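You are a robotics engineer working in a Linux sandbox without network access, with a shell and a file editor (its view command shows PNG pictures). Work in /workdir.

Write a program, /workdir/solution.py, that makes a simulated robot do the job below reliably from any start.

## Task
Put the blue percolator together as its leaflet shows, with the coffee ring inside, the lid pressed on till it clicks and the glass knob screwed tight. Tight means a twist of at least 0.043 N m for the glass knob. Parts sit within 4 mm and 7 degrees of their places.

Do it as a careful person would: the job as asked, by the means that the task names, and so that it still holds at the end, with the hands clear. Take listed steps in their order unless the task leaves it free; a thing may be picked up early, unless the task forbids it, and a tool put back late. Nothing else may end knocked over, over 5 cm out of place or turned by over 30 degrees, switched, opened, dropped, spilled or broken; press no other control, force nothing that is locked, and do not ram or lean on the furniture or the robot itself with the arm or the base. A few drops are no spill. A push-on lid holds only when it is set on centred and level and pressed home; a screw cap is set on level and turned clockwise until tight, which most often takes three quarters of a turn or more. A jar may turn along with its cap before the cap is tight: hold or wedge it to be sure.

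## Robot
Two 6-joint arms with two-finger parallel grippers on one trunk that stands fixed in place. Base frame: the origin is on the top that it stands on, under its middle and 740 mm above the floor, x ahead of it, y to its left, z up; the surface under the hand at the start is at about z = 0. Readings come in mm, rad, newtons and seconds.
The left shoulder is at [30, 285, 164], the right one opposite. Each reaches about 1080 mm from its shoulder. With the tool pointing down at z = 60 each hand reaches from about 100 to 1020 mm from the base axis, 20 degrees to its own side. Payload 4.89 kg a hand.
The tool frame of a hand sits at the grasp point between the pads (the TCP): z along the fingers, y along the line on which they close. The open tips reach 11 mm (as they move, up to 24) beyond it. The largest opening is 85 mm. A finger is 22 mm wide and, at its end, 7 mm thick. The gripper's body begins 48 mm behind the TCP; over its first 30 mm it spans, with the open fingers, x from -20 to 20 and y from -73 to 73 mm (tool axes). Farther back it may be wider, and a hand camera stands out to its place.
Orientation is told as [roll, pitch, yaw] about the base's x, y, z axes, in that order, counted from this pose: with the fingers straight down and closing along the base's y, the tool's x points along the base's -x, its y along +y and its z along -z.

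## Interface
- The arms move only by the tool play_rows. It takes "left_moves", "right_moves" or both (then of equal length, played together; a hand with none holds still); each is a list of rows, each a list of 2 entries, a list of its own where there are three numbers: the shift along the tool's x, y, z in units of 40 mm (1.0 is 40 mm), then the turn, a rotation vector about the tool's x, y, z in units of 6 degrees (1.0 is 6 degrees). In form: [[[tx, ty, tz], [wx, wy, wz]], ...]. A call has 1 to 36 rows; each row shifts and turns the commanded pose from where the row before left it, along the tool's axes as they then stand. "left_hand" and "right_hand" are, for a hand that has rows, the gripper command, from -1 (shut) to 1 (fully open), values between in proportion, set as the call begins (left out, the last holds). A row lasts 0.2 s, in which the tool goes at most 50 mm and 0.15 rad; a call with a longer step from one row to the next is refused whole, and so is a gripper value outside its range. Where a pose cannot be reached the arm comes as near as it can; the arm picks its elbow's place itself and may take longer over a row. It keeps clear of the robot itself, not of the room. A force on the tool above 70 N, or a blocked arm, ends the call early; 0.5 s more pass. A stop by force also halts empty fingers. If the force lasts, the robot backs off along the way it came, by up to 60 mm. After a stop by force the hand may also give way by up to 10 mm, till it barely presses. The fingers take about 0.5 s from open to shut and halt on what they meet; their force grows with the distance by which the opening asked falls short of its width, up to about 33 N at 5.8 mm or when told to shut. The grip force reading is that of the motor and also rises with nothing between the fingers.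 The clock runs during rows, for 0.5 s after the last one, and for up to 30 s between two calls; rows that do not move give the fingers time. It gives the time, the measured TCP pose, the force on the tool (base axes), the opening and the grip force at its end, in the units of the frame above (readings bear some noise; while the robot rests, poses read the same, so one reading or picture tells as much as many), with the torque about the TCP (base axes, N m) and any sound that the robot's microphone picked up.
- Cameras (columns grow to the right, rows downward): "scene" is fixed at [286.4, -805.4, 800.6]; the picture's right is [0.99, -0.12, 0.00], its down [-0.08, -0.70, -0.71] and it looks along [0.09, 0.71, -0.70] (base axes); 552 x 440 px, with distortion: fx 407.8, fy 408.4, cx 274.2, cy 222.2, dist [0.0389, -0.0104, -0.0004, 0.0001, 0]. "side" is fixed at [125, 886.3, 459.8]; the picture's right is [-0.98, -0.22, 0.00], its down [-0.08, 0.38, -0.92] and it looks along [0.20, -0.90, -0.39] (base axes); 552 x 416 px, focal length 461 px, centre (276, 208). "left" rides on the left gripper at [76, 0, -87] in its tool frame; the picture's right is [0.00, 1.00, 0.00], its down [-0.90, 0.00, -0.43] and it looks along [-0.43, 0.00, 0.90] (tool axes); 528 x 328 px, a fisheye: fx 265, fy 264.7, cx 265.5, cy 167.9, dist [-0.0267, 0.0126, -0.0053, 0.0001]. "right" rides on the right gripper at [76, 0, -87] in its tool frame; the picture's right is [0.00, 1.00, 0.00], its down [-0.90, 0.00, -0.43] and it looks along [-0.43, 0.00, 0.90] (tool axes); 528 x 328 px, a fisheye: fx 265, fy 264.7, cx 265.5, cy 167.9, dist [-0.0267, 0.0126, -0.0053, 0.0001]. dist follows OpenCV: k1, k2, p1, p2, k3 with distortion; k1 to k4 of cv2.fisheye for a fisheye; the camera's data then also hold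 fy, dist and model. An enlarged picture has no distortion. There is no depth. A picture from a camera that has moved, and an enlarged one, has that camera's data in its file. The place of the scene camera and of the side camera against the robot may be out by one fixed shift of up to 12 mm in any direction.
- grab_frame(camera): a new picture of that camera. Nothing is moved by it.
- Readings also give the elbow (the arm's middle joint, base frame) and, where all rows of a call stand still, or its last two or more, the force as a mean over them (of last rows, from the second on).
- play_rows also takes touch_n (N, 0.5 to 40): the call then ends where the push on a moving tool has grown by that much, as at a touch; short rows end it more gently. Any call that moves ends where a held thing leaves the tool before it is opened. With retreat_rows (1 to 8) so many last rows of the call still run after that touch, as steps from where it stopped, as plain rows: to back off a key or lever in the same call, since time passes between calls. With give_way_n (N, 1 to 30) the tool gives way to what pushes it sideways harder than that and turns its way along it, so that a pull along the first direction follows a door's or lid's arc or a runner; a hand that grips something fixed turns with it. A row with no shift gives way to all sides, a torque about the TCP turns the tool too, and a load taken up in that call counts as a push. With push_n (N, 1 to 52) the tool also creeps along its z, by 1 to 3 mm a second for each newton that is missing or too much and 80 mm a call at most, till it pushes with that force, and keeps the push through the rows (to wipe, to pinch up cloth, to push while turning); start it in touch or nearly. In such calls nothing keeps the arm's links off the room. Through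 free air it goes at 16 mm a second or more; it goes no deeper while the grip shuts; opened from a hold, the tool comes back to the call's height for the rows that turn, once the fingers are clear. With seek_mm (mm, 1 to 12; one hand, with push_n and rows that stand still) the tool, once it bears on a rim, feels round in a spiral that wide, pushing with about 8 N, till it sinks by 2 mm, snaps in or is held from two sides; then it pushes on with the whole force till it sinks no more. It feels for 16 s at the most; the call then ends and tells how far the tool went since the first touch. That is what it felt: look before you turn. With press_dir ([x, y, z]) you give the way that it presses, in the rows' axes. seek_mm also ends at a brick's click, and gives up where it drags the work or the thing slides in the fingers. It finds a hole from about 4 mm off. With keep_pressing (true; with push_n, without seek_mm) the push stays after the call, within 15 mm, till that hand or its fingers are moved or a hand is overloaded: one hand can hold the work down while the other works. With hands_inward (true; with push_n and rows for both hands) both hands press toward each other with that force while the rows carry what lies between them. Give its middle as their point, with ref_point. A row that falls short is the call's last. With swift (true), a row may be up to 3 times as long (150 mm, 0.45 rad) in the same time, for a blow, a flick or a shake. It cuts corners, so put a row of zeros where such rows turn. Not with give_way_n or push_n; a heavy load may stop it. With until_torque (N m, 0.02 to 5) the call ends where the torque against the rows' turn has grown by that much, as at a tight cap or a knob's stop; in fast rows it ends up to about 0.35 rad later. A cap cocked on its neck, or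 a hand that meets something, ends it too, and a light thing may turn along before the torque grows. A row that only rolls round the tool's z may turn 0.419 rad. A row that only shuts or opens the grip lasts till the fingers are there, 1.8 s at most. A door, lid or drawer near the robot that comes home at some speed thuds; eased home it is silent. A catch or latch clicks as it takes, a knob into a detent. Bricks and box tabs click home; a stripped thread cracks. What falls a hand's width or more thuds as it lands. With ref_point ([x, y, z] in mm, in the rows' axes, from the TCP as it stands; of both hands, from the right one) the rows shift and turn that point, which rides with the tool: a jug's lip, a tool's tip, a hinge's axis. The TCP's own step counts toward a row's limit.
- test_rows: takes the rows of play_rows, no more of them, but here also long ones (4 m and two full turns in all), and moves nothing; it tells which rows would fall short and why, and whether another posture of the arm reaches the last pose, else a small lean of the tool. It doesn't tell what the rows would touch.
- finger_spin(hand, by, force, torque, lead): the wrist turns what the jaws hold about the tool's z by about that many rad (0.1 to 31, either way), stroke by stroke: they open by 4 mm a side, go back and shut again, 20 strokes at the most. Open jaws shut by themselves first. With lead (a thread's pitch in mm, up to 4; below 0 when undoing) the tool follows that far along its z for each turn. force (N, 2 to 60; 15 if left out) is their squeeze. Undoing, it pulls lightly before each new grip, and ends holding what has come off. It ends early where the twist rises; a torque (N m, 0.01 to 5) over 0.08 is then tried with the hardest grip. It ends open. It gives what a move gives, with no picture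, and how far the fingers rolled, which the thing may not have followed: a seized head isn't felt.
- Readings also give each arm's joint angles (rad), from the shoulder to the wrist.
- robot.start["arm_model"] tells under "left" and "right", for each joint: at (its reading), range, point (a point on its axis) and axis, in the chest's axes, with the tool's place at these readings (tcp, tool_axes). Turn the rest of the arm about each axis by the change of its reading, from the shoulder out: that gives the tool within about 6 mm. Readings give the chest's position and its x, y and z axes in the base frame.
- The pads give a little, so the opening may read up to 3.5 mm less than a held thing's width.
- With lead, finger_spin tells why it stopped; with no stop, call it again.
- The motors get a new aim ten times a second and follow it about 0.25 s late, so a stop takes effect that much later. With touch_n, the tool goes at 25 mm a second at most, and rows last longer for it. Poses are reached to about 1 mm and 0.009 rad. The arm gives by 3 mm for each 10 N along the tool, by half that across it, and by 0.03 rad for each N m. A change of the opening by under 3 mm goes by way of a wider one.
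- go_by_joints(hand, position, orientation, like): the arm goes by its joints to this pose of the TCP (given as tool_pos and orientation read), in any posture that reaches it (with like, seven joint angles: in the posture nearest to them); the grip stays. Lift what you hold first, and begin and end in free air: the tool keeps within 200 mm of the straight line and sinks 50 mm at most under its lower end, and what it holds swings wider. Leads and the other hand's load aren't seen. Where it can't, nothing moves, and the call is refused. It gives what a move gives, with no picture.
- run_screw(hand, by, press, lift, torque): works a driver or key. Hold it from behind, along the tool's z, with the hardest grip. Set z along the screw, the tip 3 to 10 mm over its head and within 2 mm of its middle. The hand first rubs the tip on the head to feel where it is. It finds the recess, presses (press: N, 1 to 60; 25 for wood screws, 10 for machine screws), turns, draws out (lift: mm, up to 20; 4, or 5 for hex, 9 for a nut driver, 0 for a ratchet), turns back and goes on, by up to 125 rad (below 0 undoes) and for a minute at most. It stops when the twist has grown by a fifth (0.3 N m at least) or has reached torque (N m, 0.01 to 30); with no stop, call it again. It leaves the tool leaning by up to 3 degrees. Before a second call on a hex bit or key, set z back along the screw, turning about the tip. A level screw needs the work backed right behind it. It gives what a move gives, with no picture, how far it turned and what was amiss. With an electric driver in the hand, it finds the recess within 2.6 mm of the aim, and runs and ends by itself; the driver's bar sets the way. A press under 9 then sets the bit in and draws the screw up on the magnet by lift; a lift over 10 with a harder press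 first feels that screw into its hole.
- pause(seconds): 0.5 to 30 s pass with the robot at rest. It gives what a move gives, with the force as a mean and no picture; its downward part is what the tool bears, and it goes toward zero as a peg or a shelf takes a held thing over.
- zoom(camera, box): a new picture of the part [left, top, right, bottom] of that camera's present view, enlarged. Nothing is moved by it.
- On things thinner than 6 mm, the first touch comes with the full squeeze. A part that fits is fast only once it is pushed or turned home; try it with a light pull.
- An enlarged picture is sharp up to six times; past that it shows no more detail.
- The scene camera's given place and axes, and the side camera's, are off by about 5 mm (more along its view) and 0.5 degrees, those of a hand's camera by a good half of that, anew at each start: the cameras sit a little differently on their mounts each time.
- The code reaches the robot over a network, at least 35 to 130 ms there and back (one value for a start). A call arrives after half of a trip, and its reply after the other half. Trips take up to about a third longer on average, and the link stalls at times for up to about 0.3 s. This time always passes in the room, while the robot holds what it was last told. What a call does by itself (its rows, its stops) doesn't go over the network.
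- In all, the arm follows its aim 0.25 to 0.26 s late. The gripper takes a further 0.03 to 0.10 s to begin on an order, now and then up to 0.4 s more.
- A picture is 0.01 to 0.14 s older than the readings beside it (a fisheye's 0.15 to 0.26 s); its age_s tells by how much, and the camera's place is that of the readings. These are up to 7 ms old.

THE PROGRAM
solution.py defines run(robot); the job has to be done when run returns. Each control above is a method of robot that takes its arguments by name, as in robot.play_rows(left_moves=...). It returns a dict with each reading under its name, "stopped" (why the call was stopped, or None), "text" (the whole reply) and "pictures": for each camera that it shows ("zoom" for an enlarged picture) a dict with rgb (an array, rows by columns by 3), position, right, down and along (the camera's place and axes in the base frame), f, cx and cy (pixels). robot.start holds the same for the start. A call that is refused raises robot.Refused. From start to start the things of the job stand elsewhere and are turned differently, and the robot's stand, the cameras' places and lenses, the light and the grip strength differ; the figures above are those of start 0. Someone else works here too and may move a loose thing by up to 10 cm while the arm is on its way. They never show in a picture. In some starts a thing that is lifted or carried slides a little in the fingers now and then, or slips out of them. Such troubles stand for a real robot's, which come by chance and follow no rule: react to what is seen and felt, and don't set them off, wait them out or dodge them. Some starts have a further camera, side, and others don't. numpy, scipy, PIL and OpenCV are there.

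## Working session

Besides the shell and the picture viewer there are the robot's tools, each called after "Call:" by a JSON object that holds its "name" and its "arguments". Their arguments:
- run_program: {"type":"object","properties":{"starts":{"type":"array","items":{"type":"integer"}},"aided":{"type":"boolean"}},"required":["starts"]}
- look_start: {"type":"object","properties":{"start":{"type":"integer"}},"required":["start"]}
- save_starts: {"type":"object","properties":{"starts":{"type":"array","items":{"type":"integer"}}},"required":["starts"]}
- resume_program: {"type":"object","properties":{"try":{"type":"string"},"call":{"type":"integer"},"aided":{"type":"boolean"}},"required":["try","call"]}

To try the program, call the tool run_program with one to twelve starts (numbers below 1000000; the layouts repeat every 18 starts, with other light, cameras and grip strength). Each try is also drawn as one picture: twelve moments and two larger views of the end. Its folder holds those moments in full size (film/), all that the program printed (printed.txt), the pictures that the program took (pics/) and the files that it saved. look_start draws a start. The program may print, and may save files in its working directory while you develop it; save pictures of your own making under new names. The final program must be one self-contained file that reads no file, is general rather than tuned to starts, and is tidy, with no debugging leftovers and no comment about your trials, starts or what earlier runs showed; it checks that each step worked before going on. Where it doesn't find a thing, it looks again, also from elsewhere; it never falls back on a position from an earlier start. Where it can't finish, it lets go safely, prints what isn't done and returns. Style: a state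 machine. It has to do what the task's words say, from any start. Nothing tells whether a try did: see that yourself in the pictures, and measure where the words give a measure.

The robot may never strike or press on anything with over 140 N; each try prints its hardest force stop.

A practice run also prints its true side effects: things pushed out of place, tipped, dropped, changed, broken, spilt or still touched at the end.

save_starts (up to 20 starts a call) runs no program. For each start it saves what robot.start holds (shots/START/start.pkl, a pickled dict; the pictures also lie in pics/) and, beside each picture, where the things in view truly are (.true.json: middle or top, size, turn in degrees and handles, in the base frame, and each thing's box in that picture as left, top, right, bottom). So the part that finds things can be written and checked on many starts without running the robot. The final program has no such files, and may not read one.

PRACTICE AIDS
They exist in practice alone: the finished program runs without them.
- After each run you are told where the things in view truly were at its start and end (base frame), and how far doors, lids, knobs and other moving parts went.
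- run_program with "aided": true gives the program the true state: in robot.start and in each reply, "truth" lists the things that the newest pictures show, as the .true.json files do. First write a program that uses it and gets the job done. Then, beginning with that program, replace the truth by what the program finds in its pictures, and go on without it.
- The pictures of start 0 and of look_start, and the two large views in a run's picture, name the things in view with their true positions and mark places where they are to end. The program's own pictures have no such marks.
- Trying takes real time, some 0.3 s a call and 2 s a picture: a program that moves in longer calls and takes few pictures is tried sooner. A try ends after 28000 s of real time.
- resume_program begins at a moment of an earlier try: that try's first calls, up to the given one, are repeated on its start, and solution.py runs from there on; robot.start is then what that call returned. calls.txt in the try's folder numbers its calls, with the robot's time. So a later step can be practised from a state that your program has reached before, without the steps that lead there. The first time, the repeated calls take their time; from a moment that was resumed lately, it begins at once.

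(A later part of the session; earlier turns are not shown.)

```bash
cd /workdir && sed -n 1,520p src/60_job.py
```

```text
# ------------------------------------------------------------------ the job

SURVEY_STOPS = [[(430, 280), (380, 30), (150, 150)],
                [(330, 460), (480, 130), (260, 60), (230, 280)],
                [(470, 400), (300, 180), (120, 90)]]
CALIBRATION_STOPS = [(-2.4, (0, 0, 85)), (-1.2, (35, 50, 190)), (0.0, (0, -45, 95)),
                     (0.7, (-50, 0, 190)), (1.6, (10, 45, 90)), (2.5, (30, -50, 180))]
FAIR_FIT, CLEAR_FIT, SURE_FIT = 0.33, 0.44, 0.54  # how well a part's edges must agree with a picture's
MOST_SETBACKS = 10                                # for one part
CLEAR_HEIGHT = 260.0                              # of the TCP, over the finished percolator
ROD_TOP = STEM.seat + STEM.body.height
THREAD_DEPTH, THREAD_ANGLE = 6.0, 4 * np.pi
TWIST = 0.13                                      # N m: three times what counts as tight, to stand out from the noise


def shifts(*vectors):
    """Freedom for a fit: shifts along these vectors."""
    return [[*vector, 0, 0, 0] for vector in vectors]


def sideways(reach):
    return shifts((reach, 0, 0), (0, reach, 0))


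def tipping(angle):
    return [[0, 0, 0, angle, 0, 0], [0, 0, 0, 0, angle, 0]]


class Setback(Exception):
    """A step didn't work. Once the hand is clear the job goes on, in the state named by then if there is one."""

    def __init__(self, why, then=None):
        super().__init__(why)
        self.then = then


class Job:
    """The state machine. Each state is a method that returns the name of the next."""

    def __init__(self, robot):
        self.link = Link(robot)
        self.cell = Cell([Arm(self.link, "left"), Arm(self.link, "right")])
        self.places = self.cell.places
        self.stack = [POT]            # what is assembled
        self.spots = {}               # further places where a part may be
        self.arm = self.cell.arms[0]  # the arm at work
        self.pickup = None            # its pose for taking the next part
        self.home = None              # where that part may stand on the table
        self.held = None              # its pose in the tool frame, while it is held
        self.turned = 0.0             # how far the knob is turned on
        self.surveys = 0
        self.setbacks = []

    def run(self):
        state = "survey"
        while state != "end":
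            try:
                state = getattr(self, state)()
            except (Setback, self.link.robot.Refused) as why:
                print(f"{self.part.name}, {state}: {why}")
                self.setbacks.append(why)
                state = {"give_up": "finish", "finish": "end"}.get(state, "recover" if len(self.setbacks) <= MOST_SETBACKS else "give_up")

    @property
    def part(self):
        """The part whose turn it is."""
        return LEAFLET_ORDER[min(len(self.stack), len(LEAFLET_ORDER) - 1)]

    @property
    def load(self):
        return None if self.held is None else (self.part.body, self.held)

    @property
    def percolator(self):
        """The pot and the parts in it or on it, the one at work included."""
        return [part for part, place in self.places.items() if part is POT or place[2, 3] > 2]

    @property
    def landmark(self):
        """The part that shows best where the percolator stands."""
        return LID if LID in self.percolator else POT

    @property
    def seat(self):
        return self.seat_of(self.part)

    def seat_of(self, part):
        """The pose in which a part belongs."""
        sunk = THREAD_DEPTH * np.clip(self.turned / THREAD_ANGLE, 0, 1) * (part is KNOB)
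        return frame([*self.places[part.guide][:2, 3], part.seat - sunk])

    def top_of(self, parts):
        return max(self.places[part][2, 3] + part.body.height for part in parts)

    @property
    def gripping(self):
        return abs(self.arm.opening - self.part.width) < 3.5

    @property
    def foot_height(self):
        return (self.arm.pose @ self.held)[2, 3]

    # Moving.

    def check(self, stopped=None):
        if self.held is not None and not self.gripping:
            raise Setback("it slipped out of the fingers")
        if stopped:
            raise Setback(stopped)

    def travel(self, goal, opening=None, arm=None, then=()):
        """Go to a pose over the top of everything, if there is a way there and on through the poses in then."""
        arm = arm or self.arm
        path = self.cell.route(arm, goal, max(arm.opening, opening or 0), self.load if arm is self.arm else None)
        if path is None or not arm.reaches(path, then):
            return False
        self.check(arm.follow(path, opening, rest=2))
        return True

    def park(self, arm):
        goal = self.cell.parking(arm)
        if np.linalg.norm(goal[:3, 3] - arm.aim[:3, 3]) > 20:
            self.travel(goal, arm=arm)

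    def lower(self, distance, force=4.0, step=5.0):
        """Go straight down till the hand feels this force. Returns whether it did."""
        stopped = self.arm.move(shifted(self.arm.aim, -UP * distance), step, touch_n=force) if distance > 1 else None
        self.check()
        return stopped is not None

    def rise(self, distance):
        if distance > 0:
            self.check(self.arm.move(shifted(self.arm.aim, UP * distance), 15.0, rest=2))

    def close_on(self, pose):
        """Lower the open fingers round the part, down to this pose, and shut them on it."""
        if self.lower(self.arm.aim[2, 3] - pose[2, 3]) and self.arm.pose[2, 3] - pose[2, 3] > 3:
            raise Setback("the fingers didn't get round it")
        self.check(self.arm.settle(pose))
        self.arm.grip(0)
        if not self.gripping:
            raise Setback("the fingers didn't close on it")

    def let_go(self, wider=14.0):
        """Open the fingers and lift the hand clear."""
        self.held = None
        self.arm.grip(self.arm.opening + (6.0 if self.arm.opening > 55 else wider))
        self.rise(CLEAR_HEIGHT - self.arm.aim[2, 3])

    def set_down(self):
        """Lower the held part till it rests, and let go."""
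        self.lower(self.foot_height + 15)
        self.places[self.part] = frame([*(self.arm.pose @ self.held)[:2, 3], 0.0])
        self.let_go()

    def over_middle(self, height, aside=0.0):
        """The tool's pose that holds the part upright at this height over its seat, or that far aside from the camera."""
        return frame([*self.seat[:2, 3], height], turn(UP * yaw_of(self.arm.aim))) @ frame([aside, 0, 0]) @ np.linalg.inv(self.held)

    def centre(self, height):
        self.check(self.arm.settle(self.over_middle(height), self.held[:3, 3]))

    def holding(self, place, obstacles):
        """The tool's poses that hold the part upright at this place, the roomiest and nearest first."""
        arm = self.arm
        poses = [frame(place[:3, 3], turn(UP * yaw)) @ np.linalg.inv(self.held) for yaw in np.radians(np.arange(0, 360, 15))]
        return sorted((pose for pose in poses if abs(arm.roll(pose)) < MOST_ROLL - 0.2),
                      key=lambda pose: abs(arm.roll(pose) - arm.roll(arm.aim)) - min(12, room(arm, pose, self.part.width + 14, obstacles)))

    def carry_home(self):
        """Bring the held part over its spot on the table. Returns whether there was a way."""
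        return any(self.travel(shifted(pose, UP * 25), then=[pose]) for pose in self.holding(self.home, self.cell.obstacles(self.arm))[:8])

    # Looking.

    def peek(self, axes):
        """The pose with these axes in which the camera looks into the pot, past the fingers and what they hold."""
        camera = self.places[POT][:3, 3] + UP * POT.body.height - 300 * axes[:, 2]
        return frame(camera - axes @ self.arm.mount[:3, 3], axes)

    def in_the_way(self, part):
        """What may hide the part, as (body, pose)."""
        places = {other: self.places[other] for other in self.percolator}
        if self.held is not None:
            places[self.part] = self.arm.pose @ self.held
        return [(other.body, place) for other, place in places.items() if other is not part]

    def close_up(self, part, place, margin):
        points = carried(place, part.body.skin[part.body.skin[:, 2] >= (130 if part is POT else 0)])
        return self.arm.close_up(np.concatenate([points + shift for shift in circle(margin, 4)]))

    def match(self, view, part, place, freedom, least=CLEAR_FIT):
        """The part's pose near this place in the view, or None if the view doesn't show it there."""
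        if view is None:
            return None
        pose, quality = view.fit(part.body, place, freedom, self.in_the_way(part))
        return pose if quality >= (least if self.arm.calibrated else 0.65 * least) else None

    def look(self, part, place, reach=10.0, least=CLEAR_FIT):
        """Look for the part close to this place. Returns the view, and its pose or None."""
        view = self.close_up(part, place, reach + 3)
        return view, self.match(view, part, place, sideways(reach), least)

    def look_around(self, part, reach=10.0):
        """Look for the part where it was, then round about. Returns the view, and its pose or None."""
        last = self.places[part]
        view, place = self.look(part, last, reach)
        if place is None:
            wide = self.arm.picture()
            wide.pose = shifted(wide.pose, -UP * last[2, 3])
            spots = [spot for _, spot in likely_spots([wide], part, last[:2, 3], (170, 170))]
            for spot in [spot for spot in spots if part in self.percolator or self.cell.is_free(part, spot)][:3]:
                view, place = self.look(part, frame([*spot[:2, 3], last[2, 3]], last[:3, :3]))
                if place is not None:
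                    break
        return view, place

    def locate_percolator(self):
        """Update the places of all that is assembled. Returns the view."""
        view, place = self.look_around(self.landmark, 8.0)
        if place is None:
            raise Setback("the pot isn't where it was")
        shift = place[:3, 3] - self.places[self.landmark][:3, 3]
        for part in self.percolator:
            self.places[part] = shifted(self.places[part], shift)
        return view

    def measure_hold(self):
        """Update the part's pose in the fingers, where it may have slid or tipped."""
        part, place = self.part, self.arm.pose @ self.held
        freedom = shifts((0, 0, max(9, (part.body.height - part.tips) / 2)))
        if part is not SPRING:  # too small to show how far off it is
            freedom += shifts((3, 0, 0), (0, 1.5, 0))
        if part is STEM:        # long enough for a slight tilt to matter
            freedom += [[-0.03 * part.tips, 0, 0, 0, 0.03, 0]]
        place = self.match(self.close_up(part, place, 9), part, place, freedom, FAIR_FIT)
        if place is None:
            raise Setback("it sits askew in the fingers", then="put_back")
        self.held = np.linalg.inv(self.arm.pose) @ place

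    # Turning the knob.

    def wrist_range(self):
        """The angles of the wrist, in clockwise order, at which the hand has room over the knob."""
        obstacles = self.cell.obstacles(self.arm, [KNOB])

        def free(rolls):
            return list(takewhile(lambda roll: room(self.arm, self.over_seat(KNOB, roll), 60, obstacles) > 12, rolls))

        steps = np.arange(0.1, MOST_ROLL - 0.1, 0.1)
        return free(steps)[::-1] + [0.0] + free(-steps)

    def over_seat(self, part, roll):
        """The upright hand's pose for holding a part in its seat, at this angle of the wrist."""
        seat = self.seat_of(part)
        return part.grasp(seat, self.arm.heading(frame(seat[:3, 3], FINGERS_DOWN)) + roll, 0.0)

    def take_in_seat(self, part, roll):
        """Shut the upright hand on a part where it sits."""
        above = UP * (self.top_of(self.percolator) - part.seat - part.tips + 10)
        if not self.travel(shifted(self.over_seat(part, roll), above), part.width + part.slack, then=[self.over_seat(part, roll)]):
            raise Setback("no way to it")
        self.locate_percolator()
        self.check(self.arm.settle(shifted(self.over_seat(part, roll), above)))
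        self.close_on(self.over_seat(part, roll))

    def stroke(self, rolls):
        """Turn the knob through these angles, pressing so that the pot stays put. Returns whether its twist ended that."""
        arm, stopped = self.arm, None
        self.take_in_seat(KNOB, rolls[0])
        start, rolls = arm.roll(arm.pose), rolls[:1] * 3 + rolls
        for first in range(0, len(rolls), 18):
            path = [frame(arm.aim[:3, 3], self.over_seat(KNOB, roll)[:3, :3]) for roll in rolls[first:first + 18]]
            stopped = arm.follow(path, push_n=11, until_torque=TWIST)
            if stopped:
                break
        self.turned += start - arm.roll(arm.pose)
        self.places[KNOB] = self.seat
        self.let_go(KNOB.slack)
        if stopped and "torque" not in stopped:
            raise Setback(stopped)
        return stopped is not None

    # States.

    def survey(self):
        """Look over the whole table with both hands and note where each loose part is likeliest."""
        if self.surveys == len(SURVEY_STOPS):
            self.setbacks.append(Setback("it isn't to be found where a hand can take it"))
            return "give_up"
        stops, views = SURVEY_STOPS[self.surveys], []
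        self.surveys += 1
        for arm in self.cell.arms:
            other = self.cell.other(arm)
            if POT in self.places:
                self.park(other)
            else:
                self.travel(frame([430, other.sign * 286, 400], FINGERS_DOWN), arm=other)
            camera_down = hand_axes(0, np.arctan2(-arm.mount[0, 2], arm.mount[2, 2]))
            for x, y in stops:
                if self.travel(frame([x, arm.sign * y, 460] - camera_down @ arm.mount[:3, 3], camera_down), 85, arm):
                    views.append(arm.picture())
        sought = [part for part in LEAFLET_ORDER if part not in self.stack or len(self.stack) == 1]
        self.spots = {part: likely_spots(views, part) if views else [] for part in sought}
        for part in sought:
            self.places.pop(part, None)
        for _, part, spot in sorted(((score, part, spot) for part in sought for score, spot in self.spots[part]), key=lambda s: -s[0]):
            if part not in self.places and self.cell.is_free(part, spot):
                self.places[part] = with_handle(views, spot) if part is POT else spot
        return "choose"

    def choose(self):
        """Choose the arm and its pose for taking the part, and bring the hand over it."""
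        part = self.part
        if POT not in self.places or part not in self.places:
            return "survey"
        ways = self.cell.grasps(part, self.arm)
        failed = list(islice(ways, len(self.setbacks)))
        for arm, pose in chain(ways, failed):
            self.arm, self.pickup = arm, pose
            self.park(self.cell.other(arm))
            if not arm.calibrated:
                return "calibrate"
            hover = shifted(pose, UP * max(90.0, 225 - pose[2, 3]))
            if self.travel(hover, 85, then=[between(hover, pose, 0.5), pose]):
                return "find"
        return "look_elsewhere"

    def calibrate(self):
        """Find how the hand's camera sits on its mount, by views of the percolator's rim from all round."""
        arm, landmark, views, middles = self.arm, self.landmark, [], []
        radius, height = landmark.marks[0]
        for roll, spot in CALIBRATION_STOPS:
            middle = self.places[landmark][:3, 3] + UP * height
            turns = [hand_axes(arm.heading(frame(middle, FINGERS_DOWN)) + roll + more) for more in (0, 0.35, -0.35)]
            if any(self.travel(frame(middle - axes @ np.multiply(spot, [side, side, 1]), axes), 85) for axes in turns for side in (1, -1)):
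                views.append(self.locate_percolator())
                middles.append(self.places[landmark][:3, 3] + UP * height)
        if len(views) < 4:
            raise Setback("too few views of the rim", then="survey")
        correction, misfit = camera_correction(views, middles, radius)
        if misfit > 0.4:
            raise Setback("the views of the rim don't agree")
        arm.correction, arm.calibrated = correction, True
        self.locate_percolator()
        return "choose"

    def find(self):
        """From above, see that the part is there, or where it has gone."""
        part = self.part
        _, place = self.look_around(part)
        if place is None:
            return "look_elsewhere"
        shift, self.places[part] = place[:3, 3] - self.places[part][:3, 3], place
        self.pickup = shifted(self.pickup, shift)
        return "approach" if np.linalg.norm(shift) < 8 else "choose"

    def look_elsewhere(self):
        """Try the part's next likeliest place, or survey anew."""
        part = self.part
        tried = self.places.pop(part)
        self.spots[part] = [(score, spot) for score, spot in self.spots.get(part, [])[:4] if score > 0.2
                            and np.linalg.norm(spot[:3, 3] - tried[:3, 3]) > 30 and self.cell.is_free(part, spot)]
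        if not self.spots[part]:
            return "survey"
        self.places[part] = self.spots[part].pop(0)[1]
        return "choose"

    def approach(self):
        """Bring the fingertips just over the part and line them up by a close look."""
        part, arm = self.part, self.arm
        above = UP * (part.body.height - part.tips + 15)
        arm.grip(part.width + part.slack)
        self.check(arm.move(shifted(self.pickup, above), 5.0, rest=2, touch_n=8.0))
        _, place = self.look(part, self.places[part], 5.0)
        if place is None:
            raise Setback("it isn't where it was", then="choose")
        self.pickup, self.places[part] = shifted(self.pickup, place[:3, 3] - self.places[part][:3, 3]), place
        self.check(arm.settle(shifted(self.pickup, above)))
        return "grasp"

    def grasp(self):
        """Take the part and lift it."""
        part, arm = self.part, self.arm
        self.close_on(self.pickup)
        place = self.places.pop(part)
        self.held = part.pinched(np.linalg.inv(arm.pose) @ place)
        self.surveys, self.turned = 0, 0.0
        self.link.clicked &= part is KNOB
        self.home = place if place[2, 3] < 2 else self.home
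        self.rise(25)
        return "carry" if self.home is place else "put_back"

    def carry(self):
        """Carry the part to where the camera sees the percolator past it, and measure where the part is to go."""
        part, arm = self.part, self.arm
        obstacles = self.cell.obstacles(arm, [STEM, SPRING, RING, SPREADER, LID])
        poses = [pose for pose in self.holding(shifted(self.seat, UP * part.drop), obstacles)
                 if room(arm, self.peek(pose[:3, :3]), part.width, obstacles, self.load) > 10]
        if not any(self.travel(self.peek(pose[:3, :3]), then=[shifted(pose, UP * 120), pose]) for pose in poses[:8]):
            raise Setback("no way to the pot", then="put_back")
        view = self.locate_percolator()
        if part.guide is not self.landmark:
            place = self.match(view, part.guide, self.places[part.guide], sideways(3), FAIR_FIT)
            if place is None:
                raise Setback(f"the {part.guide.name} doesn't show in the pot")
            self.places[part.guide] = place
        return "align"

    def align(self):
        """Measure the part in the fingers, and hold it upright and centred just over its way in."""
        arm, entry = self.arm, self.top_of(self.stack)
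        high = self.over_middle(entry + 35, 15.0 * (self.part in (SPREADER, LID)))
        beside = frame([*high[:2, 3], max(arm.aim[2, 3] - 40, high[2, 3])], high[:3, :3])
        self.check(arm.follow(arm.line(arm.aim, beside) + arm.line(beside, high, 20.0), rest=2))
        self.measure_hold()
        if self.look(self.landmark, self.places[self.landmark], 2.0, FAIR_FIT)[1] is None:
            raise Setback("the pot isn't where it was", then="carry")
        self.centre(entry + 8)
        return "insert"

    def insert(self):
        """Lower the part by touch, to its seat or to where it slides on alone, and let it go."""
        part = self.part
        touched = self.lower(self.foot_height - part.seat - (part.drop or 14))
        if not touched and not part.drop:
            if part.guide is POT:  # no rod keeps it centred on its way down
                self.centre(self.foot_height)
            touched = self.lower(24, 2.5, 1.5)
        if touched and part.guide is POT and 3.5 < self.foot_height - part.seat < 12:
            self.arm.follow([], rest=3, push_n=20, seek_mm=4, press_dir=(-UP @ self.arm.pose[:3, :3]).tolist())
            self.check()
        short = self.foot_height - part.seat
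        if not (short < 50 if part.drop else touched and abs(short) < 6):
            raise Setback(f"it stopped {short:.0f} mm from its seat")
        if part is LID:
            return "press"
        self.rise(5 if touched and part.drop else 0)
        self.places[part] = self.seat
        self.let_go()
        return "verify"

    def verify(self):
        """See that the part sits where the leaflet shows it, if need be from further sides."""
        part, arm = self.part, self.arm
        fastened = self.turned > 0 or (part is LID and self.link.clicked)
        least = CLEAR_FIT if fastened else SURE_FIT
        arm.grip(85)
        view, place = self.look(part, self.seat, 4.0, least)
        heading = arm.heading(frame(self.seat[:3, 3], FINGERS_DOWN))
        for roll in (0.8, -0.8):
            if place is None and self.travel(shifted(self.peek(hand_axes(heading + roll)), -UP * 70)):
                view, place = self.look(part, self.seat, 8.0, least)
        if place is None:
            self.places.pop(part, None)
            place = self.match(view, part, shifted(self.seat, UP * 3), sideways(10) + tipping(0.09), SURE_FIT)
            if place is None:
                raise Setback("it doesn't show in its seat", then="survey")
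            self.places[part] = place
            raise Setback("it sits askew", then="choose")
        off_centre, self.places[part] = np.linalg.norm(place[:3, 3] - self.seat[:3, 3]), place
        if off_centre > (2.0 if part is STEM else 3.0) and not (part.drop or fastened):
            raise Setback("it sits off centre", then="choose")
        return {LID: "press", KNOB: "screw"}.get(part, "advance")

    def press(self):
        """Press the lid home by its collar till it clicks."""
        part, arm = self.part, self.arm
        if self.held is None:
            self.take_in_seat(LID, arm.roll(arm.aim))
        for force, lift in ((20.0, 0), (32.0, 4), (32.0, 0)):
            self.lower(20, force, 1.0)
            self.rise(0.3 * arm.read("ft_force")[2])
            if self.link.clicked:
                self.places[LID] = self.seat_of(LID)
                self.let_go()
                return "advance" if part is LID else "screw"
            self.rise(lift)
        if part is LID and self.held is None:
            self.held = LID.pinched(np.linalg.inv(arm.pose) @ self.places.pop(LID))
        raise Setback("the lid didn't click", then="put_back" if part is LID else "press")

    def screw(self):
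        """Turn the knob clockwise in strokes till it is tight, and try that with a fresh grip."""
        rolls, tight = self.wrist_range(), False
        while self.link.clicked and not tight and self.turned < 2.5 * THREAD_ANGLE:
            tight = self.stroke(rolls) and self.stroke(list(np.linspace(rolls[0], rolls[0] - 0.6, 19)))
        if not self.link.clicked:
            raise Setback("the lid popped up", then="press")
        return "advance" if tight and self.turned > 0.7 * THREAD_ANGLE else "unscrew"

    def unscrew(self):
        """Turn a knob that binds, or won't take, off its thread again."""
        rolls = self.wrist_range()[::-1]
        self.turned = min(self.turned, THREAD_ANGLE)
        while self.turned > -0.5:
            if self.stroke(rolls[:int(10 * self.turned) + 10]):
                self.setbacks.append(Setback("it turns neither on nor off"))
                return "give_up"
        self.turned = 0.0
        raise Setback("it didn't go tight on its thread", then="choose")

    def advance(self):
        """Count the part as done."""
        self.stack.append(self.part)
        self.setbacks, self.surveys = [], 0
        return "finish" if KNOB in self.stack else "choose"

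    def put_back(self):
        """Stand the part on the table, to take it anew."""
        if not self.carry_home():
            raise Setback("no way to put it back", then="carry")
        self.set_down()
        return "choose"

    def recover(self):
        """Lift the hand clear, with the part if it still holds it, and take up the job where it now stands."""
        arm, part, then = self.arm, self.part, getattr(self.setbacks[-1], "then", None)
        for each in self.cell.arms:
            each.aim = each.pose
```

```bash
cd /workdir && sed -n 520,560p src/60_job.py && cat src/20_view.py src/25_sight.py
```

```text
            each.aim = each.pose
        if self.held is not None and self.gripping:
            self.rise(SAFE_HEIGHT + 5 - self.foot_height)
            return then or ("carry" if len(self.setbacks) % 2 else "put_back")
        if self.held is not None:
            over_pot = np.hypot(*((arm.pose @ self.held) - self.seat)[:2, 3]) < POT.body.radius
            self.places.update({part: self.seat} if over_pot else {})
            then = None
        self.let_go(8.0)
        return then or ("verify" if part in self.percolator else "choose")

    def give_up(self):
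        """Say what isn't done, and stand what is held on the table."""
        print(f"Not done: {', '.join(part.name for part in LEAFLET_ORDER if part not in self.stack)}. "
              f"The {self.part.name}: {self.setbacks[-1]}.")
        if self.held is not None and self.gripping:
            self.carry_home()
            self.set_down()
        return "finish"

    def finish(self):
        """Leave the hands open and clear."""
        self.let_go()
        self.rise(CLEAR_HEIGHT + 70 - self.arm.aim[2, 3])
        return "end"


def run(robot):
    Job(robot).run()
# ---------------------------------------------------------------- pictures

def camera_pose(picture):
    axes = np.array([picture["right"], picture["down"], picture["along"]], float).T
    return frame(picture["position"], Rotation.from_matrix(axes).as_matrix())


def smooth(image, blur):
    return cv2.GaussianBlur(image, (0, 0), blur)


def edge_field(tones, blur):
    """For each pixel, how clear an edge it lies on (0 to 1) times the doubled direction across it."""
    tones = smooth(tones, blur)
    x, y = cv2.Scharr(tones, cv2.CV_32F, 1, 0) * blur / 32, cv2.Scharr(tones, cv2.CV_32F, 0, 1) * blur / 32
    power = (x * x + y * y).sum(-1)
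    scale = 0.5 * power + smooth(power, 2 * blur) + 1e-3
    return np.dstack([(x * x - y * y).sum(-1) / scale, 2 * (x * y).sum(-1) / scale]).astype(np.float32)


def sample(image, pixels):
    pixels = np.asarray(pixels, np.float32)
    flat = pixels.reshape(-1, pixels.shape[-2], 2)
    return cv2.remap(image, flat, None, cv2.INTER_LINEAR).reshape(*pixels.shape[:-1], *image.shape[2:])


class View:
    """A picture of a hand's camera, with the camera's place and what the hand itself covers."""

    def __init__(self, picture, correction=np.eye(4), tool=None, opening=85.0):
        self.lens, self.tool, self.opening = picture, tool, opening
        self.given = camera_pose(picture)
        self.pose = self.given @ correction
        self.size = np.array(picture["rgb"].shape[1::-1])
        self.fields = {}

    def project(self, points):
        x, y, z = np.moveaxis((np.asarray(points, float) - self.pose[:3, 3]) @ self.pose[:3, :3], -1, 0)
        lens = self.lens
        if lens.get("model") == "fisheye":
            side = np.hypot(x, y) + 1e-9
            angle = np.minimum(np.arctan2(side, z), 1.4)
            scale = angle * np.polyval([*lens["dist"][::-1], 1.0], angle ** 2) / side
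        else:
            scale = 1 / np.maximum(z, 1.0)
        return np.stack([lens["cx"] + lens["f"] * x * scale, lens["cy"] + lens.get("fy", lens["f"]) * y * scale], -1)

    @cached_property
    def tones(self):
        """Brightness, redness and yellowness, on a scale where shade changes the first alone."""
        red, green, blue = np.log(self.lens["rgb"].astype(np.float32) + 12).transpose(2, 0, 1)
        return np.dstack([(red + green + blue) / 3, 2 * (red - green), 1.5 * (green - blue)])

    @cached_property
    def clear(self):
        """1 where the picture shows something else than the hand."""
        mask = np.ones(self.size[::-1], np.float32)
        mask[:2] = mask[-2:] = mask[:, :2] = mask[:, -2:] = 0
        for block in carried(self.tool, hand_blocks(self.opening)[:11]):
            cv2.fillConvexPoly(mask, cv2.convexHull(np.clip(self.project(block), -9999, 9999).astype(np.int32)), 0)
        margin = 2 * int(self.lens["f"] / 130) + 1
        return cv2.erode(mask, np.ones((margin, margin), np.uint8))

    def field(self, blur):
        blur = 1.5 ** np.clip(np.round(np.log(blur) / np.log(1.5)), 0, 6)
        if blur not in self.fields:
            self.fields[blur] = edge_field(self.tones, blur) * self.clear[..., None]
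        return self.fields[blur]

    def eye(self, pose):
        return carried(np.linalg.inv(pose), self.pose[:3, 3])

    def edges(self, body, pose, others=()):
        """The body's edge points that this picture would show, with their doubled directions in it."""
        points, ways = body.edges(self.eye(pose))
        placed = carried(pose, points)
        pixels = self.project(placed)
        shown = sample(self.clear, pixels) > 0.5
        for other, where in others:
            shown &= ~other.hides(carried(np.linalg.inv(where), placed), self.eye(where))
        x, y = unit(self.project(carried(pose, points + 0.1 * ways)) - pixels).T
        return points[shown], np.stack([y * y - x * x, -2 * x * y], -1)[shown]

    def fit(self, body, pose, freedom, others=(), rivals=8, doubt=0.05):
        """Move the body within freedom (rows of a shift and a turn, in its own frame) till its edges lie on the picture's.

        The search goes from coarse to fine, keeps some rivals at each stage and doubts far moves.
        Returns the best pose and how well its edges agree, from 0 to about 1."""
        freedom = np.array(freedom, float)
        side = 4 if len(freedom) < 3 else 3 if len(freedom) < 4 else 2
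        lattice = np.stack(np.meshgrid(*[np.arange(-side, side + 1)] * len(freedom)), -1).reshape(-1, len(freedom))
        pixels_per_mm = self.lens["f"] / np.linalg.norm(self.eye(pose) - UP * body.height / 2)
        best, nodes, step = pose, lattice, 1 / side
        while True:
            points, across = self.edges(body, best, others)
            if len(points) < 20:
                return best, 0.0
            stride = step * np.linalg.norm(freedom[0, :3]) * pixels_per_mm
            moves = step * nodes @ freedom
            axes, places = pose[:3, :3] @ turn(moves[:, 3:]), carried(pose, moves[:, :3])
            pixels = self.project(points @ axes.transpose(0, 2, 1) + places[:, None])
            scores = (sample(self.field(max(0.6 * stride, 0.22 * pixels_per_mm)), pixels) * across).sum((1, 2)) / len(points)
            order = np.argsort(doubt * ((step * nodes) ** 2).sum(1) - scores)
            best = frame(places[order[0]], axes[order[0]])
            if stride <= 0.4:
                return best, scores[order[0]]
            nodes, step = np.unique(np.concatenate(2 * nodes[order[:rivals], None] + lattice), axis=0), step / 2
# ------------------------------------------------------------ finding parts

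MAP_PITCH = 2.0
TABLE_MIDDLE, TABLE_REACH = np.array([250.0, 0.0]), np.array([400.0, 700.0])


def table_grid(middle, reach, pitch=MAP_PITCH):
    xs, ys = (at + np.arange(-half, half, pitch) for at, half in zip(middle, reach))
    return np.stack(np.meshgrid(xs, ys), -1).astype(np.float32)


def at_height(grid, z):
    return np.dstack([grid, np.full(grid.shape[:2], z)])


def table_tones(view):
    pixels = view.project(at_height(table_grid(TABLE_MIDDLE, (260, 480), 12), 0))
    shown = sample(view.clear, pixels) > 0.5
    return np.median(sample(view.tones, pixels)[shown] if shown.sum() > 50 else view.tones[view.clear > 0], axis=0)


def band(inner, outer):
    """Kernels over a ring on the map: its mean, and the two that weigh edges which run along it."""
    reach = int(outer / MAP_PITCH) + 2
    x, y = np.meshgrid(*[np.arange(-reach, reach + 1, dtype=np.float32) * MAP_PITCH] * 2)
    radius = np.hypot(x, y) + 1e-6
    weight = np.clip(np.minimum(radius - inner, outer - radius) / MAP_PITCH + 0.5, 0, 1)
    weight /= weight.sum()
    return weight, weight * (x * x - y * y) / radius ** 2, weight * 2 * x * y / radius ** 2


def likeness(view, part, grid):
    """For each spot of the grid, how much the view looks like the part standing there on the bare table."""
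    coarse = cv2.resize(grid, None, fx=0.25, fy=0.25, interpolation=cv2.INTER_AREA)
    roundness = 0.0
    for radius, z in part.marks[::-1]:
        pixels = cv2.resize(view.project(at_height(coarse, z)).astype(np.float32), grid.shape[1::-1])
        tones, clear = sample(view.tones, pixels), sample(view.clear, pixels)
        field = edge_field(tones, 0.8) * clear[..., None]
        kernels = band(radius - 1.2, radius + 1.2)[1:]
        roundness += sum(cv2.filter2D(field[..., k], -1, kernels[k]) for k in (0, 1)) / len(part.marks)
    tint = (tones - table_tones(view))[..., 1:]
    off_colour = np.linalg.norm(cv2.filter2D(tint, -1, band(-9, 0.85 * radius)[0]) - part.tint, axis=-1)
    coloured = np.exp(-0.5 * (off_colour / (0.08 + 0.25 * np.hypot(*part.tint))) ** 2)
    bare = np.exp(-0.5 * (smooth(tint, 1.0) ** 2).sum(-1) / 0.17 ** 2) * np.clip(1 - np.linalg.norm(field, axis=-1), 0, 1)
    alone = cv2.filter2D(bare * clear, -1, band(radius + 6, radius + 20)[0])
    return (np.maximum(roundness, 0) * (0.3 + 0.7 * coloured) * (0.15 + 0.85 * alone)).astype(np.float32)


def likely_spots(views, part, middle=TABLE_MIDDLE, reach=TABLE_REACH, count=12):
    """The likeliest places of the part as (score, pose), best first, by the two views that agree best."""
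    grid = table_grid(middle, reach)
    maps = np.array([smooth(cv2.dilate(likeness(view, part, grid), np.ones((5, 5), np.uint8)), 1.0) for view in views])
    scores, spots = np.sort(maps, 0)[-2:].mean(0), []
    while len(spots) < count and scores.max() > 0.08:
        spot = grid[np.unravel_index(scores.argmax(), scores.shape)]
        spots.append((scores.max(), frame([*spot, 0.0])))
        scores[np.linalg.norm(grid - spot, axis=-1) < part.body.radius + 10] = 0
    return spots


def with_handle(views, place):
    """The pot's pose, turned so that its handle and spout lie where the views show a narrow blue stripe."""
    stripe = np.array([(x, 0, 121) for x in range(64, 102, 4)] + [(-x, 0, 140) for x in range(58, 72, 4)])
    poses = [frame(place[:3, 3], turn(UP * yaw)) for yaw in np.radians(np.arange(0, 360, 3))]
    votes = np.zeros(len(poses))
    for view in views:
        blue = smooth((view.tones[..., 2] < table_tones(view)[2] - 0.45) * view.clear, 1.0)
        on, left, right = (sample(blue, view.project([carried(pose, stripe + [0, y, 0]) for pose in poses])) for y in (0, 17, -17))
        votes += (on - np.maximum(left, right)).clip(0).mean(1)
    return poses[votes.argmax()]


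def rim_rays(view, middle, radius):
    """Rays, in the camera's frame, to where a blue rim meets the table behind it."""
    radii = radius + np.arange(-4, 4, 0.1)
    outward = circle(1.0, 120)
    pixels = view.project(middle + outward[:, None] * radii[:, None])
    red, _, blue = view.lens["rgb"].astype(np.float32).transpose(2, 0, 1)
    warmth = sample(smooth(red - blue, 1.0), pixels)
    slope = warmth[:, 4:] - warmth[:, :-4]
    near_peak = abs(np.arange(slope.shape[1]) - slope.argmax(1)[:, None]) < 8
    weight = (np.maximum(slope - 0.5 * slope.max(1, keepdims=True), 0) + 1e-9) * near_peak
    points = middle + outward * (weight @ radii[2:-2] / weight.sum(1))[:, None]
    sharp = (slope.max(1) > 0.4 * np.median(slope.max(1))) & (sample(view.clear, pixels).min(1) > 0.5)
    return carried(np.linalg.inv(view.pose), points[sharp])


def camera_correction(views, middles, radius):
    """How the camera really sits on its mount, from views of one rim; also the rim's mean misfit."""
    rays = [rim_rays(view, middle, radius) for view, middle in zip(views, middles)]
    x, y, height = np.mean(middles, 0)

    def misfit(guess):
        gaps = [guess[:3] / 30, guess[3:6] * 5, [guess[8] - radius]]
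        for view, bundle in zip(views, rays):
            camera = view.given @ frame(guess[:3], turn(guess[3:6]))
            ways = bundle @ camera[:3, :3].T
            hits = camera[:2, 3] + ways[:, :2] * (height - camera[2, 3]) / ways[:, 2:]
            gaps.append(np.linalg.norm(hits - guess[6:8], axis=1) - guess[8])
        return np.concatenate(gaps)

    best = least_squares(misfit, [0] * 6 + [x, y, radius], loss="soft_l1", f_scale=0.15, x_scale=[1] * 3 + [0.005] * 3 + [1] * 3)
    return frame(best.x[:3], turn(best.x[3:6])), np.median(abs(best.fun))
```

```bash
cd /workdir && cat src/30_arm.py src/40_cell.py
```

```text
# -------------------------------------------------------------------- arms

STILL = [[0.0, 0.0, 0.0], [0.0, 0.0, 0.0]]
ROW_MM, ROW_RAD, MOST_ROWS = 40.0, np.radians(6), 36


class Arm:
    """One arm: its readings, its kinematics, its moves and its camera."""

    def __init__(self, link, side):
        self.link, self.side = link, side
        self.sign = 1.0 if side == "left" else -1.0
        model = link.reading["arm_model"][side]
        point, across = np.array(model["point"]), np.array(model["axis"][1])
        self.base = point[0] * [1, 1, 0] + link.reading["chest position"]

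        def in_plane(vector):
            return np.linalg.norm(np.cross(vector, across))

        self.upper, self.fore = in_plane(point[3] - point[1]), in_plane(point[4] - point[3])
        self.offset = abs((point[5] - point[0]) @ across)
        self.wrist_link = abs((point[6] - point[5]) @ model["axis"][5])
        self.hand_length = abs((point[5] - model["tcp"]) @ model["axis"][6])
        self.aim = self.pose
        self.lens = link.reading["pictures"][side]
        self.mount = np.linalg.inv(self.pose) @ camera_pose(self.lens)
        self.correction, self.calibrated = np.eye(4), False

    def read(self, name):
        return self.link.reading[f"{self.side}_{name}"]

    @property
    def pose(self):
        return frame(self.read("tool_pos"), Rotation.from_euler("xyz", self.read("orientation")).as_matrix() @ FINGERS_DOWN)

    @property
    def opening(self):
        return float(self.read("gripper_width"))

    # Kinematics, for the posture with the elbow up.

    def wrist(self, pose):
        return pose[:3, 3] - self.hand_length * pose[:3, 2]

    def heading(self, pose):
        """The direction of the plane in which the arm folds."""
        x, y, _ = self.wrist(pose) - self.base
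        return np.arctan2(y, x) + self.sign * np.arcsin(min(1.0, self.offset / np.hypot(x, y)))

    def roll(self, pose):
        """About the angle of the last joint."""
        return wrap(yaw_of(pose) - self.heading(pose))

    def links(self, pose):
        """The arm as rods (end, end, radius) from the foot to the hand, or None if it can't take this pose."""
        wrist, heading = self.wrist(pose), self.heading(pose)
        if np.hypot(*(wrist - self.base)[:2]) < self.offset + 35:
            return None
        ahead = np.array([np.cos(heading), np.sin(heading), 0.0])
        inward = self.sign * np.cross(ahead, UP)
        bend = self.sign * np.cross(inward, pose[:3, 2])
        if np.linalg.norm(bend) < 0.4:
            return None
        bend = unit(bend)
        corner = wrist - self.wrist_link * bend
        out, height = (corner - self.base) @ ahead, corner[2] - self.base[2]
        span = np.hypot(out, height)
        if not 150 < span < self.upper + self.fore - 25:
            return None
        rise = np.arctan2(height, out) + np.arccos((span ** 2 + self.upper ** 2 - self.fore ** 2) / (2 * span * self.upper))
        elbow = self.base + self.upper * (np.cos(rise) * ahead + np.sin(rise) * UP)
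        side = self.offset * inward
        return [(self.base * [1, 1, 0], self.base + 10 * UP, 66.0),
                (self.base, self.base + 1.18 * side, 61.0),
                (self.base + side, elbow + side, 50.0),
                (elbow + 1.1 * side, elbow, 62.0),
                (elbow, corner - side, 42.0),
                (corner - 1.1 * side, corner, 42.0),
                (corner, wrist + 15 * bend, 42.0),
                (wrist - 15 * pose[:3, 2], wrist + 90 * pose[:3, 2], 42.0)]

    # Paths are lists of poses, one for each row.

    @staticmethod
    def line(start, goal, step=30.0):
        swing = np.linalg.norm(turn_vector(start[:3, :3].T @ goal[:3, :3]))
        count = int(max(1, np.ceil(np.linalg.norm(goal[:3, 3] - start[:3, 3]) / step), np.ceil(swing / 0.13)))
        return [between(start, goal, (k + 1) / count) for k in range(count)]

    def sweep(self, start, goal):
        """A path that swings the wrist round the arm's foot and keeps the last joint within its range."""
        def polar(pose):
            x, y, z = self.wrist(pose) - self.base
            return np.array([np.hypot(x, y), np.arctan2(y, x), z, self.heading(pose) + self.roll(pose)])

        ends = polar(start), polar(goal)
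        leans = [frame(np.zeros(3), turn(-UP * end[3]) @ pose[:3, :3]) for end, pose in zip(ends, (start, goal))]

        def at(share):
            radius, angle, z, yaw = ends[0] + share * (ends[1] - ends[0])
            axes = turn(UP * yaw) @ between(*leans, share)[:3, :3]
            wrist = self.base + [radius * np.cos(angle), radius * np.sin(angle), z]
            return frame(wrist + self.hand_length * axes[:, 2], axes)

        probes = [at(share) for share in np.linspace(0, 1, 9)]
        pace = max(max(np.linalg.norm(b[:3, 3] - a[:3, 3]) / 40, np.linalg.norm(turn_vector(a[:3, :3].T @ b[:3, :3])) / 0.14)
                   for a, b in zip(probes, probes[1:]))
        count = int(np.ceil(8 * pace)) + 1
        return [at((k + 1) / count) for k in range(count)]

    def rows(self, path):
        rows, last = [], self.aim
        for pose in path:
            step = np.linalg.inv(last) @ pose
            rows.append([(step[:3, 3] / ROW_MM).tolist(), (turn_vector(step[:3, :3]) / ROW_RAD).tolist()])
            last = pose
        return rows

    def reaches(self, path, then=()):
        """Whether the robot says that it can follow this path, and go on through the poses in then."""
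        path = path[::-1][::int(np.ceil(len(path) / 10))][::-1] + list(then)
        return "fall short" not in self.link.call("test_rows", **{f"{self.side}_moves": self.rows(path)})["text"]

    # Moves return why they were stopped, or None.

    def follow(self, path, opening=None, rest=0, **options):
        path = list(path) + [path[-1] if path else self.aim] * rest
        if opening is not None:
            options[f"{self.side}_hand"] = float(np.clip(opening / 42.5 - 1, -1, 1))
        for first in range(0, len(path), MOST_ROWS):
            piece = path[first:first + MOST_ROWS]
            reply = self.link.call("play_rows", **{f"{self.side}_moves": self.rows(piece)}, **options)
            self.aim, miss = piece[-1], self.pose[:3, 3] - piece[-1][:3, 3]
            if "push_n" in options:
                self.aim, miss = shifted(self.aim, UP * miss[2]), miss[:2]
            if reply["stopped"] or np.linalg.norm(miss) > (14 if "touch_n" in options else 5):
                self.aim = self.pose
            if reply["stopped"] or np.linalg.norm(miss) > 14:
                return reply["stopped"] or "the arm fell short"
        return None

    def move(self, goal, step=30.0, **options):
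        return self.follow(self.line(self.aim, goal, step), **options)

    def grip(self, opening):
        return self.follow([], opening, rest=4)

    def settle(self, goal, point=np.zeros(3), **options):
        """Go to a pose, and trim it until the readings agree at this point of the tool frame."""
        stopped, wanted = self.move(goal, 12.0, **options), goal @ frame(point)
        for _ in range(6):
            error = wanted[:3, 3] - carried(self.pose, point)
            swing = turn_vector(goal[:3, :3] @ self.pose[:3, :3].T)
            if stopped or (np.hypot(*error[:2]) < 0.6 and abs(error[2]) < 1.2 and np.linalg.norm(swing) < 0.007):
                return stopped
            swing *= np.linalg.norm(swing) > 0.004
            self.aim = frame(wanted[:3, 3] - 0.7 * error, turn(-0.7 * swing) @ goal[:3, :3]) @ frame(-point)
            stopped = self.move(goal, **options)
        return stopped or ("the arm fell short" if np.linalg.norm(goal[:3, 3] - self.pose[:3, 3]) > 2.5 else None)

    # Pictures.

    def picture(self):
        picture = self.link.call("grab_frame", camera=self.side)["pictures"][self.side]
        return View(picture, self.correction, self.pose, self.opening)

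    def close_up(self, points):
        """An enlarged picture of the part of the view that holds these points, or None if they are out of sight."""
        view = View(self.lens)
        view.pose = self.pose @ self.mount
        pixels = view.project(points)
        low, high = np.maximum(pixels.min(0) - 6, 0), np.minimum(pixels.max(0) + 6, view.size)
        if min(high - low) < 12:
            return None
        reply = self.link.call("zoom", camera=self.side, box=[int(v) for v in (*low, *high)])
        return View(reply["pictures"]["zoom"], self.correction, self.pose, self.opening)


class Link:
    """The robot, with its newest readings."""

    def __init__(self, robot):
        self.robot, self.reading = robot, dict(robot.start)
        self.clicked = False  # whether the lid was heard to click, and not to pop up since

    def call(self, name, **arguments):
        reply = getattr(self.robot, name)(**arguments)
        self.reading.update({key: value for key, value in reply.items() if key != "pictures"})
        for sound in re.findall("snap|click|pop", str(reply.get("heard"))):
            self.clicked = sound != "pop"
        return reply
# ---------------------------------------------------------- room to move in

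TRUNK = [((0, 0, 0), (0, 0, 900), 22), ((-90, 0, 65), (50, 0, 65), 38), ((0, 0, 0), (0, 0, 20), 58)]
LEAFLET = [((95 + 0.73 * z, -500, z), (95 + 0.73 * z, 500, z), 60) for z in (30, 90, 150, 210)]
SAFE_HEIGHT = 195.0  # over everything on the table
OWN_MARGIN = 14.0    # the robot keeps its hand this much further from its own foot and shoulder
MOST_ROLL = 2.75


@lru_cache
def hand_tree(opening):
    """Points all through the hand, for asking how far something is from it."""
    points = []
    for corners in hand_blocks(opening):
        a, b, c, d = corners[:4]
        lengths = np.linalg.norm([b - a, c - d, d - a, c - b, corners[4] - a], axis=1)
        counts = (np.array([max(lengths[:2]), max(lengths[2:4]), lengths[4]]) / 4).astype(int) + 2
        face = np.linspace(np.linspace(a, b, counts[0]), np.linspace(d, c, counts[0]), counts[1])
        points.append(np.linspace(face, face + corners[4] - a, counts[2]).reshape(-1, 3))
    return cKDTree(np.concatenate(points), leafsize=32)


def room(arm, pose, opening, obstacles, load=None):
    """The least gap, up to 30 mm, between the arm at this pose and the obstacles (balls x, y, z, radius).

    load is the held part's body and its pose in the tool frame."""
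    links = arm.links(pose)
    if links is None or abs(arm.roll(pose)) > MOST_ROLL + 0.15:
        return -np.inf
    high = obstacles[obstacles[:, 2] + obstacles[:, 3] > 70]
    gaps = [30.0] + [(gap_to_rod(high[:, :3], a, b) - high[:, 3] - radius).min() for a, b, radius in links[1:]]
    balls = np.concatenate([obstacles, beads(links[:3]) + [0, 0, 0, OWN_MARGIN], beads(links[3:5])])
    points, radii = carried(np.linalg.inv(pose), balls[:, :3]), balls[:, 3]
    tree, big = hand_tree(round(opening / 3) * 3), radii > 20
    near = np.linalg.norm(points - np.clip(points, tree.mins, tree.maxes), axis=1) - radii < 30
    for group, bound in ((near & big, 130), (near & ~big, 38)):
        gaps.append(np.min(tree.query(points[group], distance_upper_bound=bound)[0] - radii[group], initial=30))
    if load:
        body, held = load
        axis = carried(held, [UP * 0, UP * body.height])
        gaps.append((gap_to_rod(points[big], *axis) - radii[big]).min() - body.radius + 12)
    return min(gaps)


class Cell:
    """What stands where, and the ways that the arms have among it."""

    def __init__(self, arms):
        self.arms, self.places = arms, {}
        self.far_edge = 0.0  # the farthest that a part has stood; beyond it the leaflet leans back

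    def other(self, arm):
        return self.arms[arm is self.arms[0]]

    def obstacles(self, arm, without=(), other_pose=None):
        """The trunk, the other arm, the parts and the leaflet, as balls."""
        other = self.other(arm)
        pose = other.aim if other_pose is None else other_pose
        balls = [beads(TRUNK + (other.links(pose) or []) + [(*carried(pose, [-UP * 100, -UP * 60]), 100)])]
        for part, place in self.places.items():
            self.far_edge = max(self.far_edge, place[0, 3] + part.body.radius)
            if part not in without:
                balls.append(np.pad(carried(place, part.body.skin), ((0, 0), (0, 1))))
        if POT in self.places:
            extras = beads(HANDLE_AND_SPOUT)
            balls.append(np.c_[carried(self.places[POT], extras[:, :3]), extras[:, 3]])
            balls.append(beads(LEAFLET) + [self.far_edge, 0, 0, 0])
        return np.concatenate(balls)

    def is_free(self, part, place):
        """Whether the part could stand here, clear of the robot's feet and of the other parts."""
        taken = [(arm.base, 75) for arm in self.arms] + [(UP, 50)]
        taken += [(where[:3, 3], other.body.radius) for other, where in self.places.items() if other is not part]
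        return all(np.hypot(*(place[:3, 3] - middle)[:2]) > radius + part.body.radius - 6 for middle, radius in taken)

    def route(self, arm, goal, opening, load=None):
        """A clear path to the goal: straight up, across above everything, straight down. None if there is none."""
        def raised(pose, more=0.0):
            lowest = pose[2, 3] - 28 if load is None else carried(pose @ load[1], load[0].skin)[:, 2].min()
            return shifted(pose, UP * (max(0.0, SAFE_HEIGHT - lowest) + more))

        def outward(pose):
            away = (arm.wrist(pose) - arm.base) * [1, 1, 0]
            return shifted(pose, unit(away) * np.clip(420 - np.linalg.norm(away), -150, 150))

        obstacles = self.obstacles(arm)
        for more, detour in ((0, False), (0, True), (70, False), (70, True)):
            start, end = raised(arm.aim, more), raised(goal, more)
            stops = [start, outward(start), outward(end), end] if detour else [start, end]
            across = [pose for a, b in zip(stops, stops[1:]) for pose in arm.sweep(a, b)]
            least = min(8.0, room(arm, start, opening, obstacles, load) - 1)
            if all(room(arm, pose, opening, obstacles, load) > least for pose in across):
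                return arm.line(arm.aim, start) + across + arm.line(end, goal)
        return None

    def parking(self, arm):
        """A pose out of the other arm's way: as far round to its own side as its shoulder has room."""
        obstacles, best = self.obstacles(arm, other_pose=frame([400, -arm.sign * 700, 400], FINGERS_DOWN)), None
        for heading in np.arange(0, 1.3, 0.15):
            axes = turn(UP * arm.sign * heading)
            pose = frame(arm.base * [1, 1, 0] + axes @ [480, -arm.sign * arm.offset, 400], axes @ FINGERS_DOWN)
            if best is not None and room(arm, pose, 85, obstacles) < 15:
                break
            best = pose
        return best

    def grasps(self, part, usual_arm):
        """Yields the ways to take the part, as (arm, tool pose), the best first."""
        place, opening, options = self.places[part], part.width + part.slack, []
        obstacles = {arm: self.obstacles(arm, [part], self.parking(self.other(arm))) for arm in self.arms}
        for arm in self.arms:
            for lean in np.radians([lean for lean in (0, 10, 20, 30, 40, 50, -10, -20) if lean <= part.lean]):
                for yaw in np.radians(np.arange(0, 360, 15)):
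                    pose = part.grasp(place, yaw, lean)
                    stretch = np.hypot(*(arm.wrist(pose) - arm.base)[:2])
                    cost = (120 * abs(lean) + 8 * (lean < 0) + 3 * abs(arm.roll(pose)) + 5 * (arm is not usual_arm)
                            + 6 * (not arm.calibrated) + max(0, stretch - 600) / 10 + max(0, 230 - stretch) / 3)
                    if abs(arm.roll(pose)) < MOST_ROLL and arm.links(pose):
                        heapq.heappush(options, (cost, len(options), False, arm, pose))
        while options:
            cost, number, checked, arm, pose = heapq.heappop(options)
            if checked:
                yield arm, pose
                continue
            gap = np.inf
            for rise in (0, 50, 100, 150, 210):
                gap = gap if gap < 7 else min(gap, room(arm, shifted(pose, UP * rise), opening, obstacles[arm]))
            if gap >= 7:
                heapq.heappush(options, (cost + 1.5 * max(0, 22 - gap), number, True, arm, pose))
```

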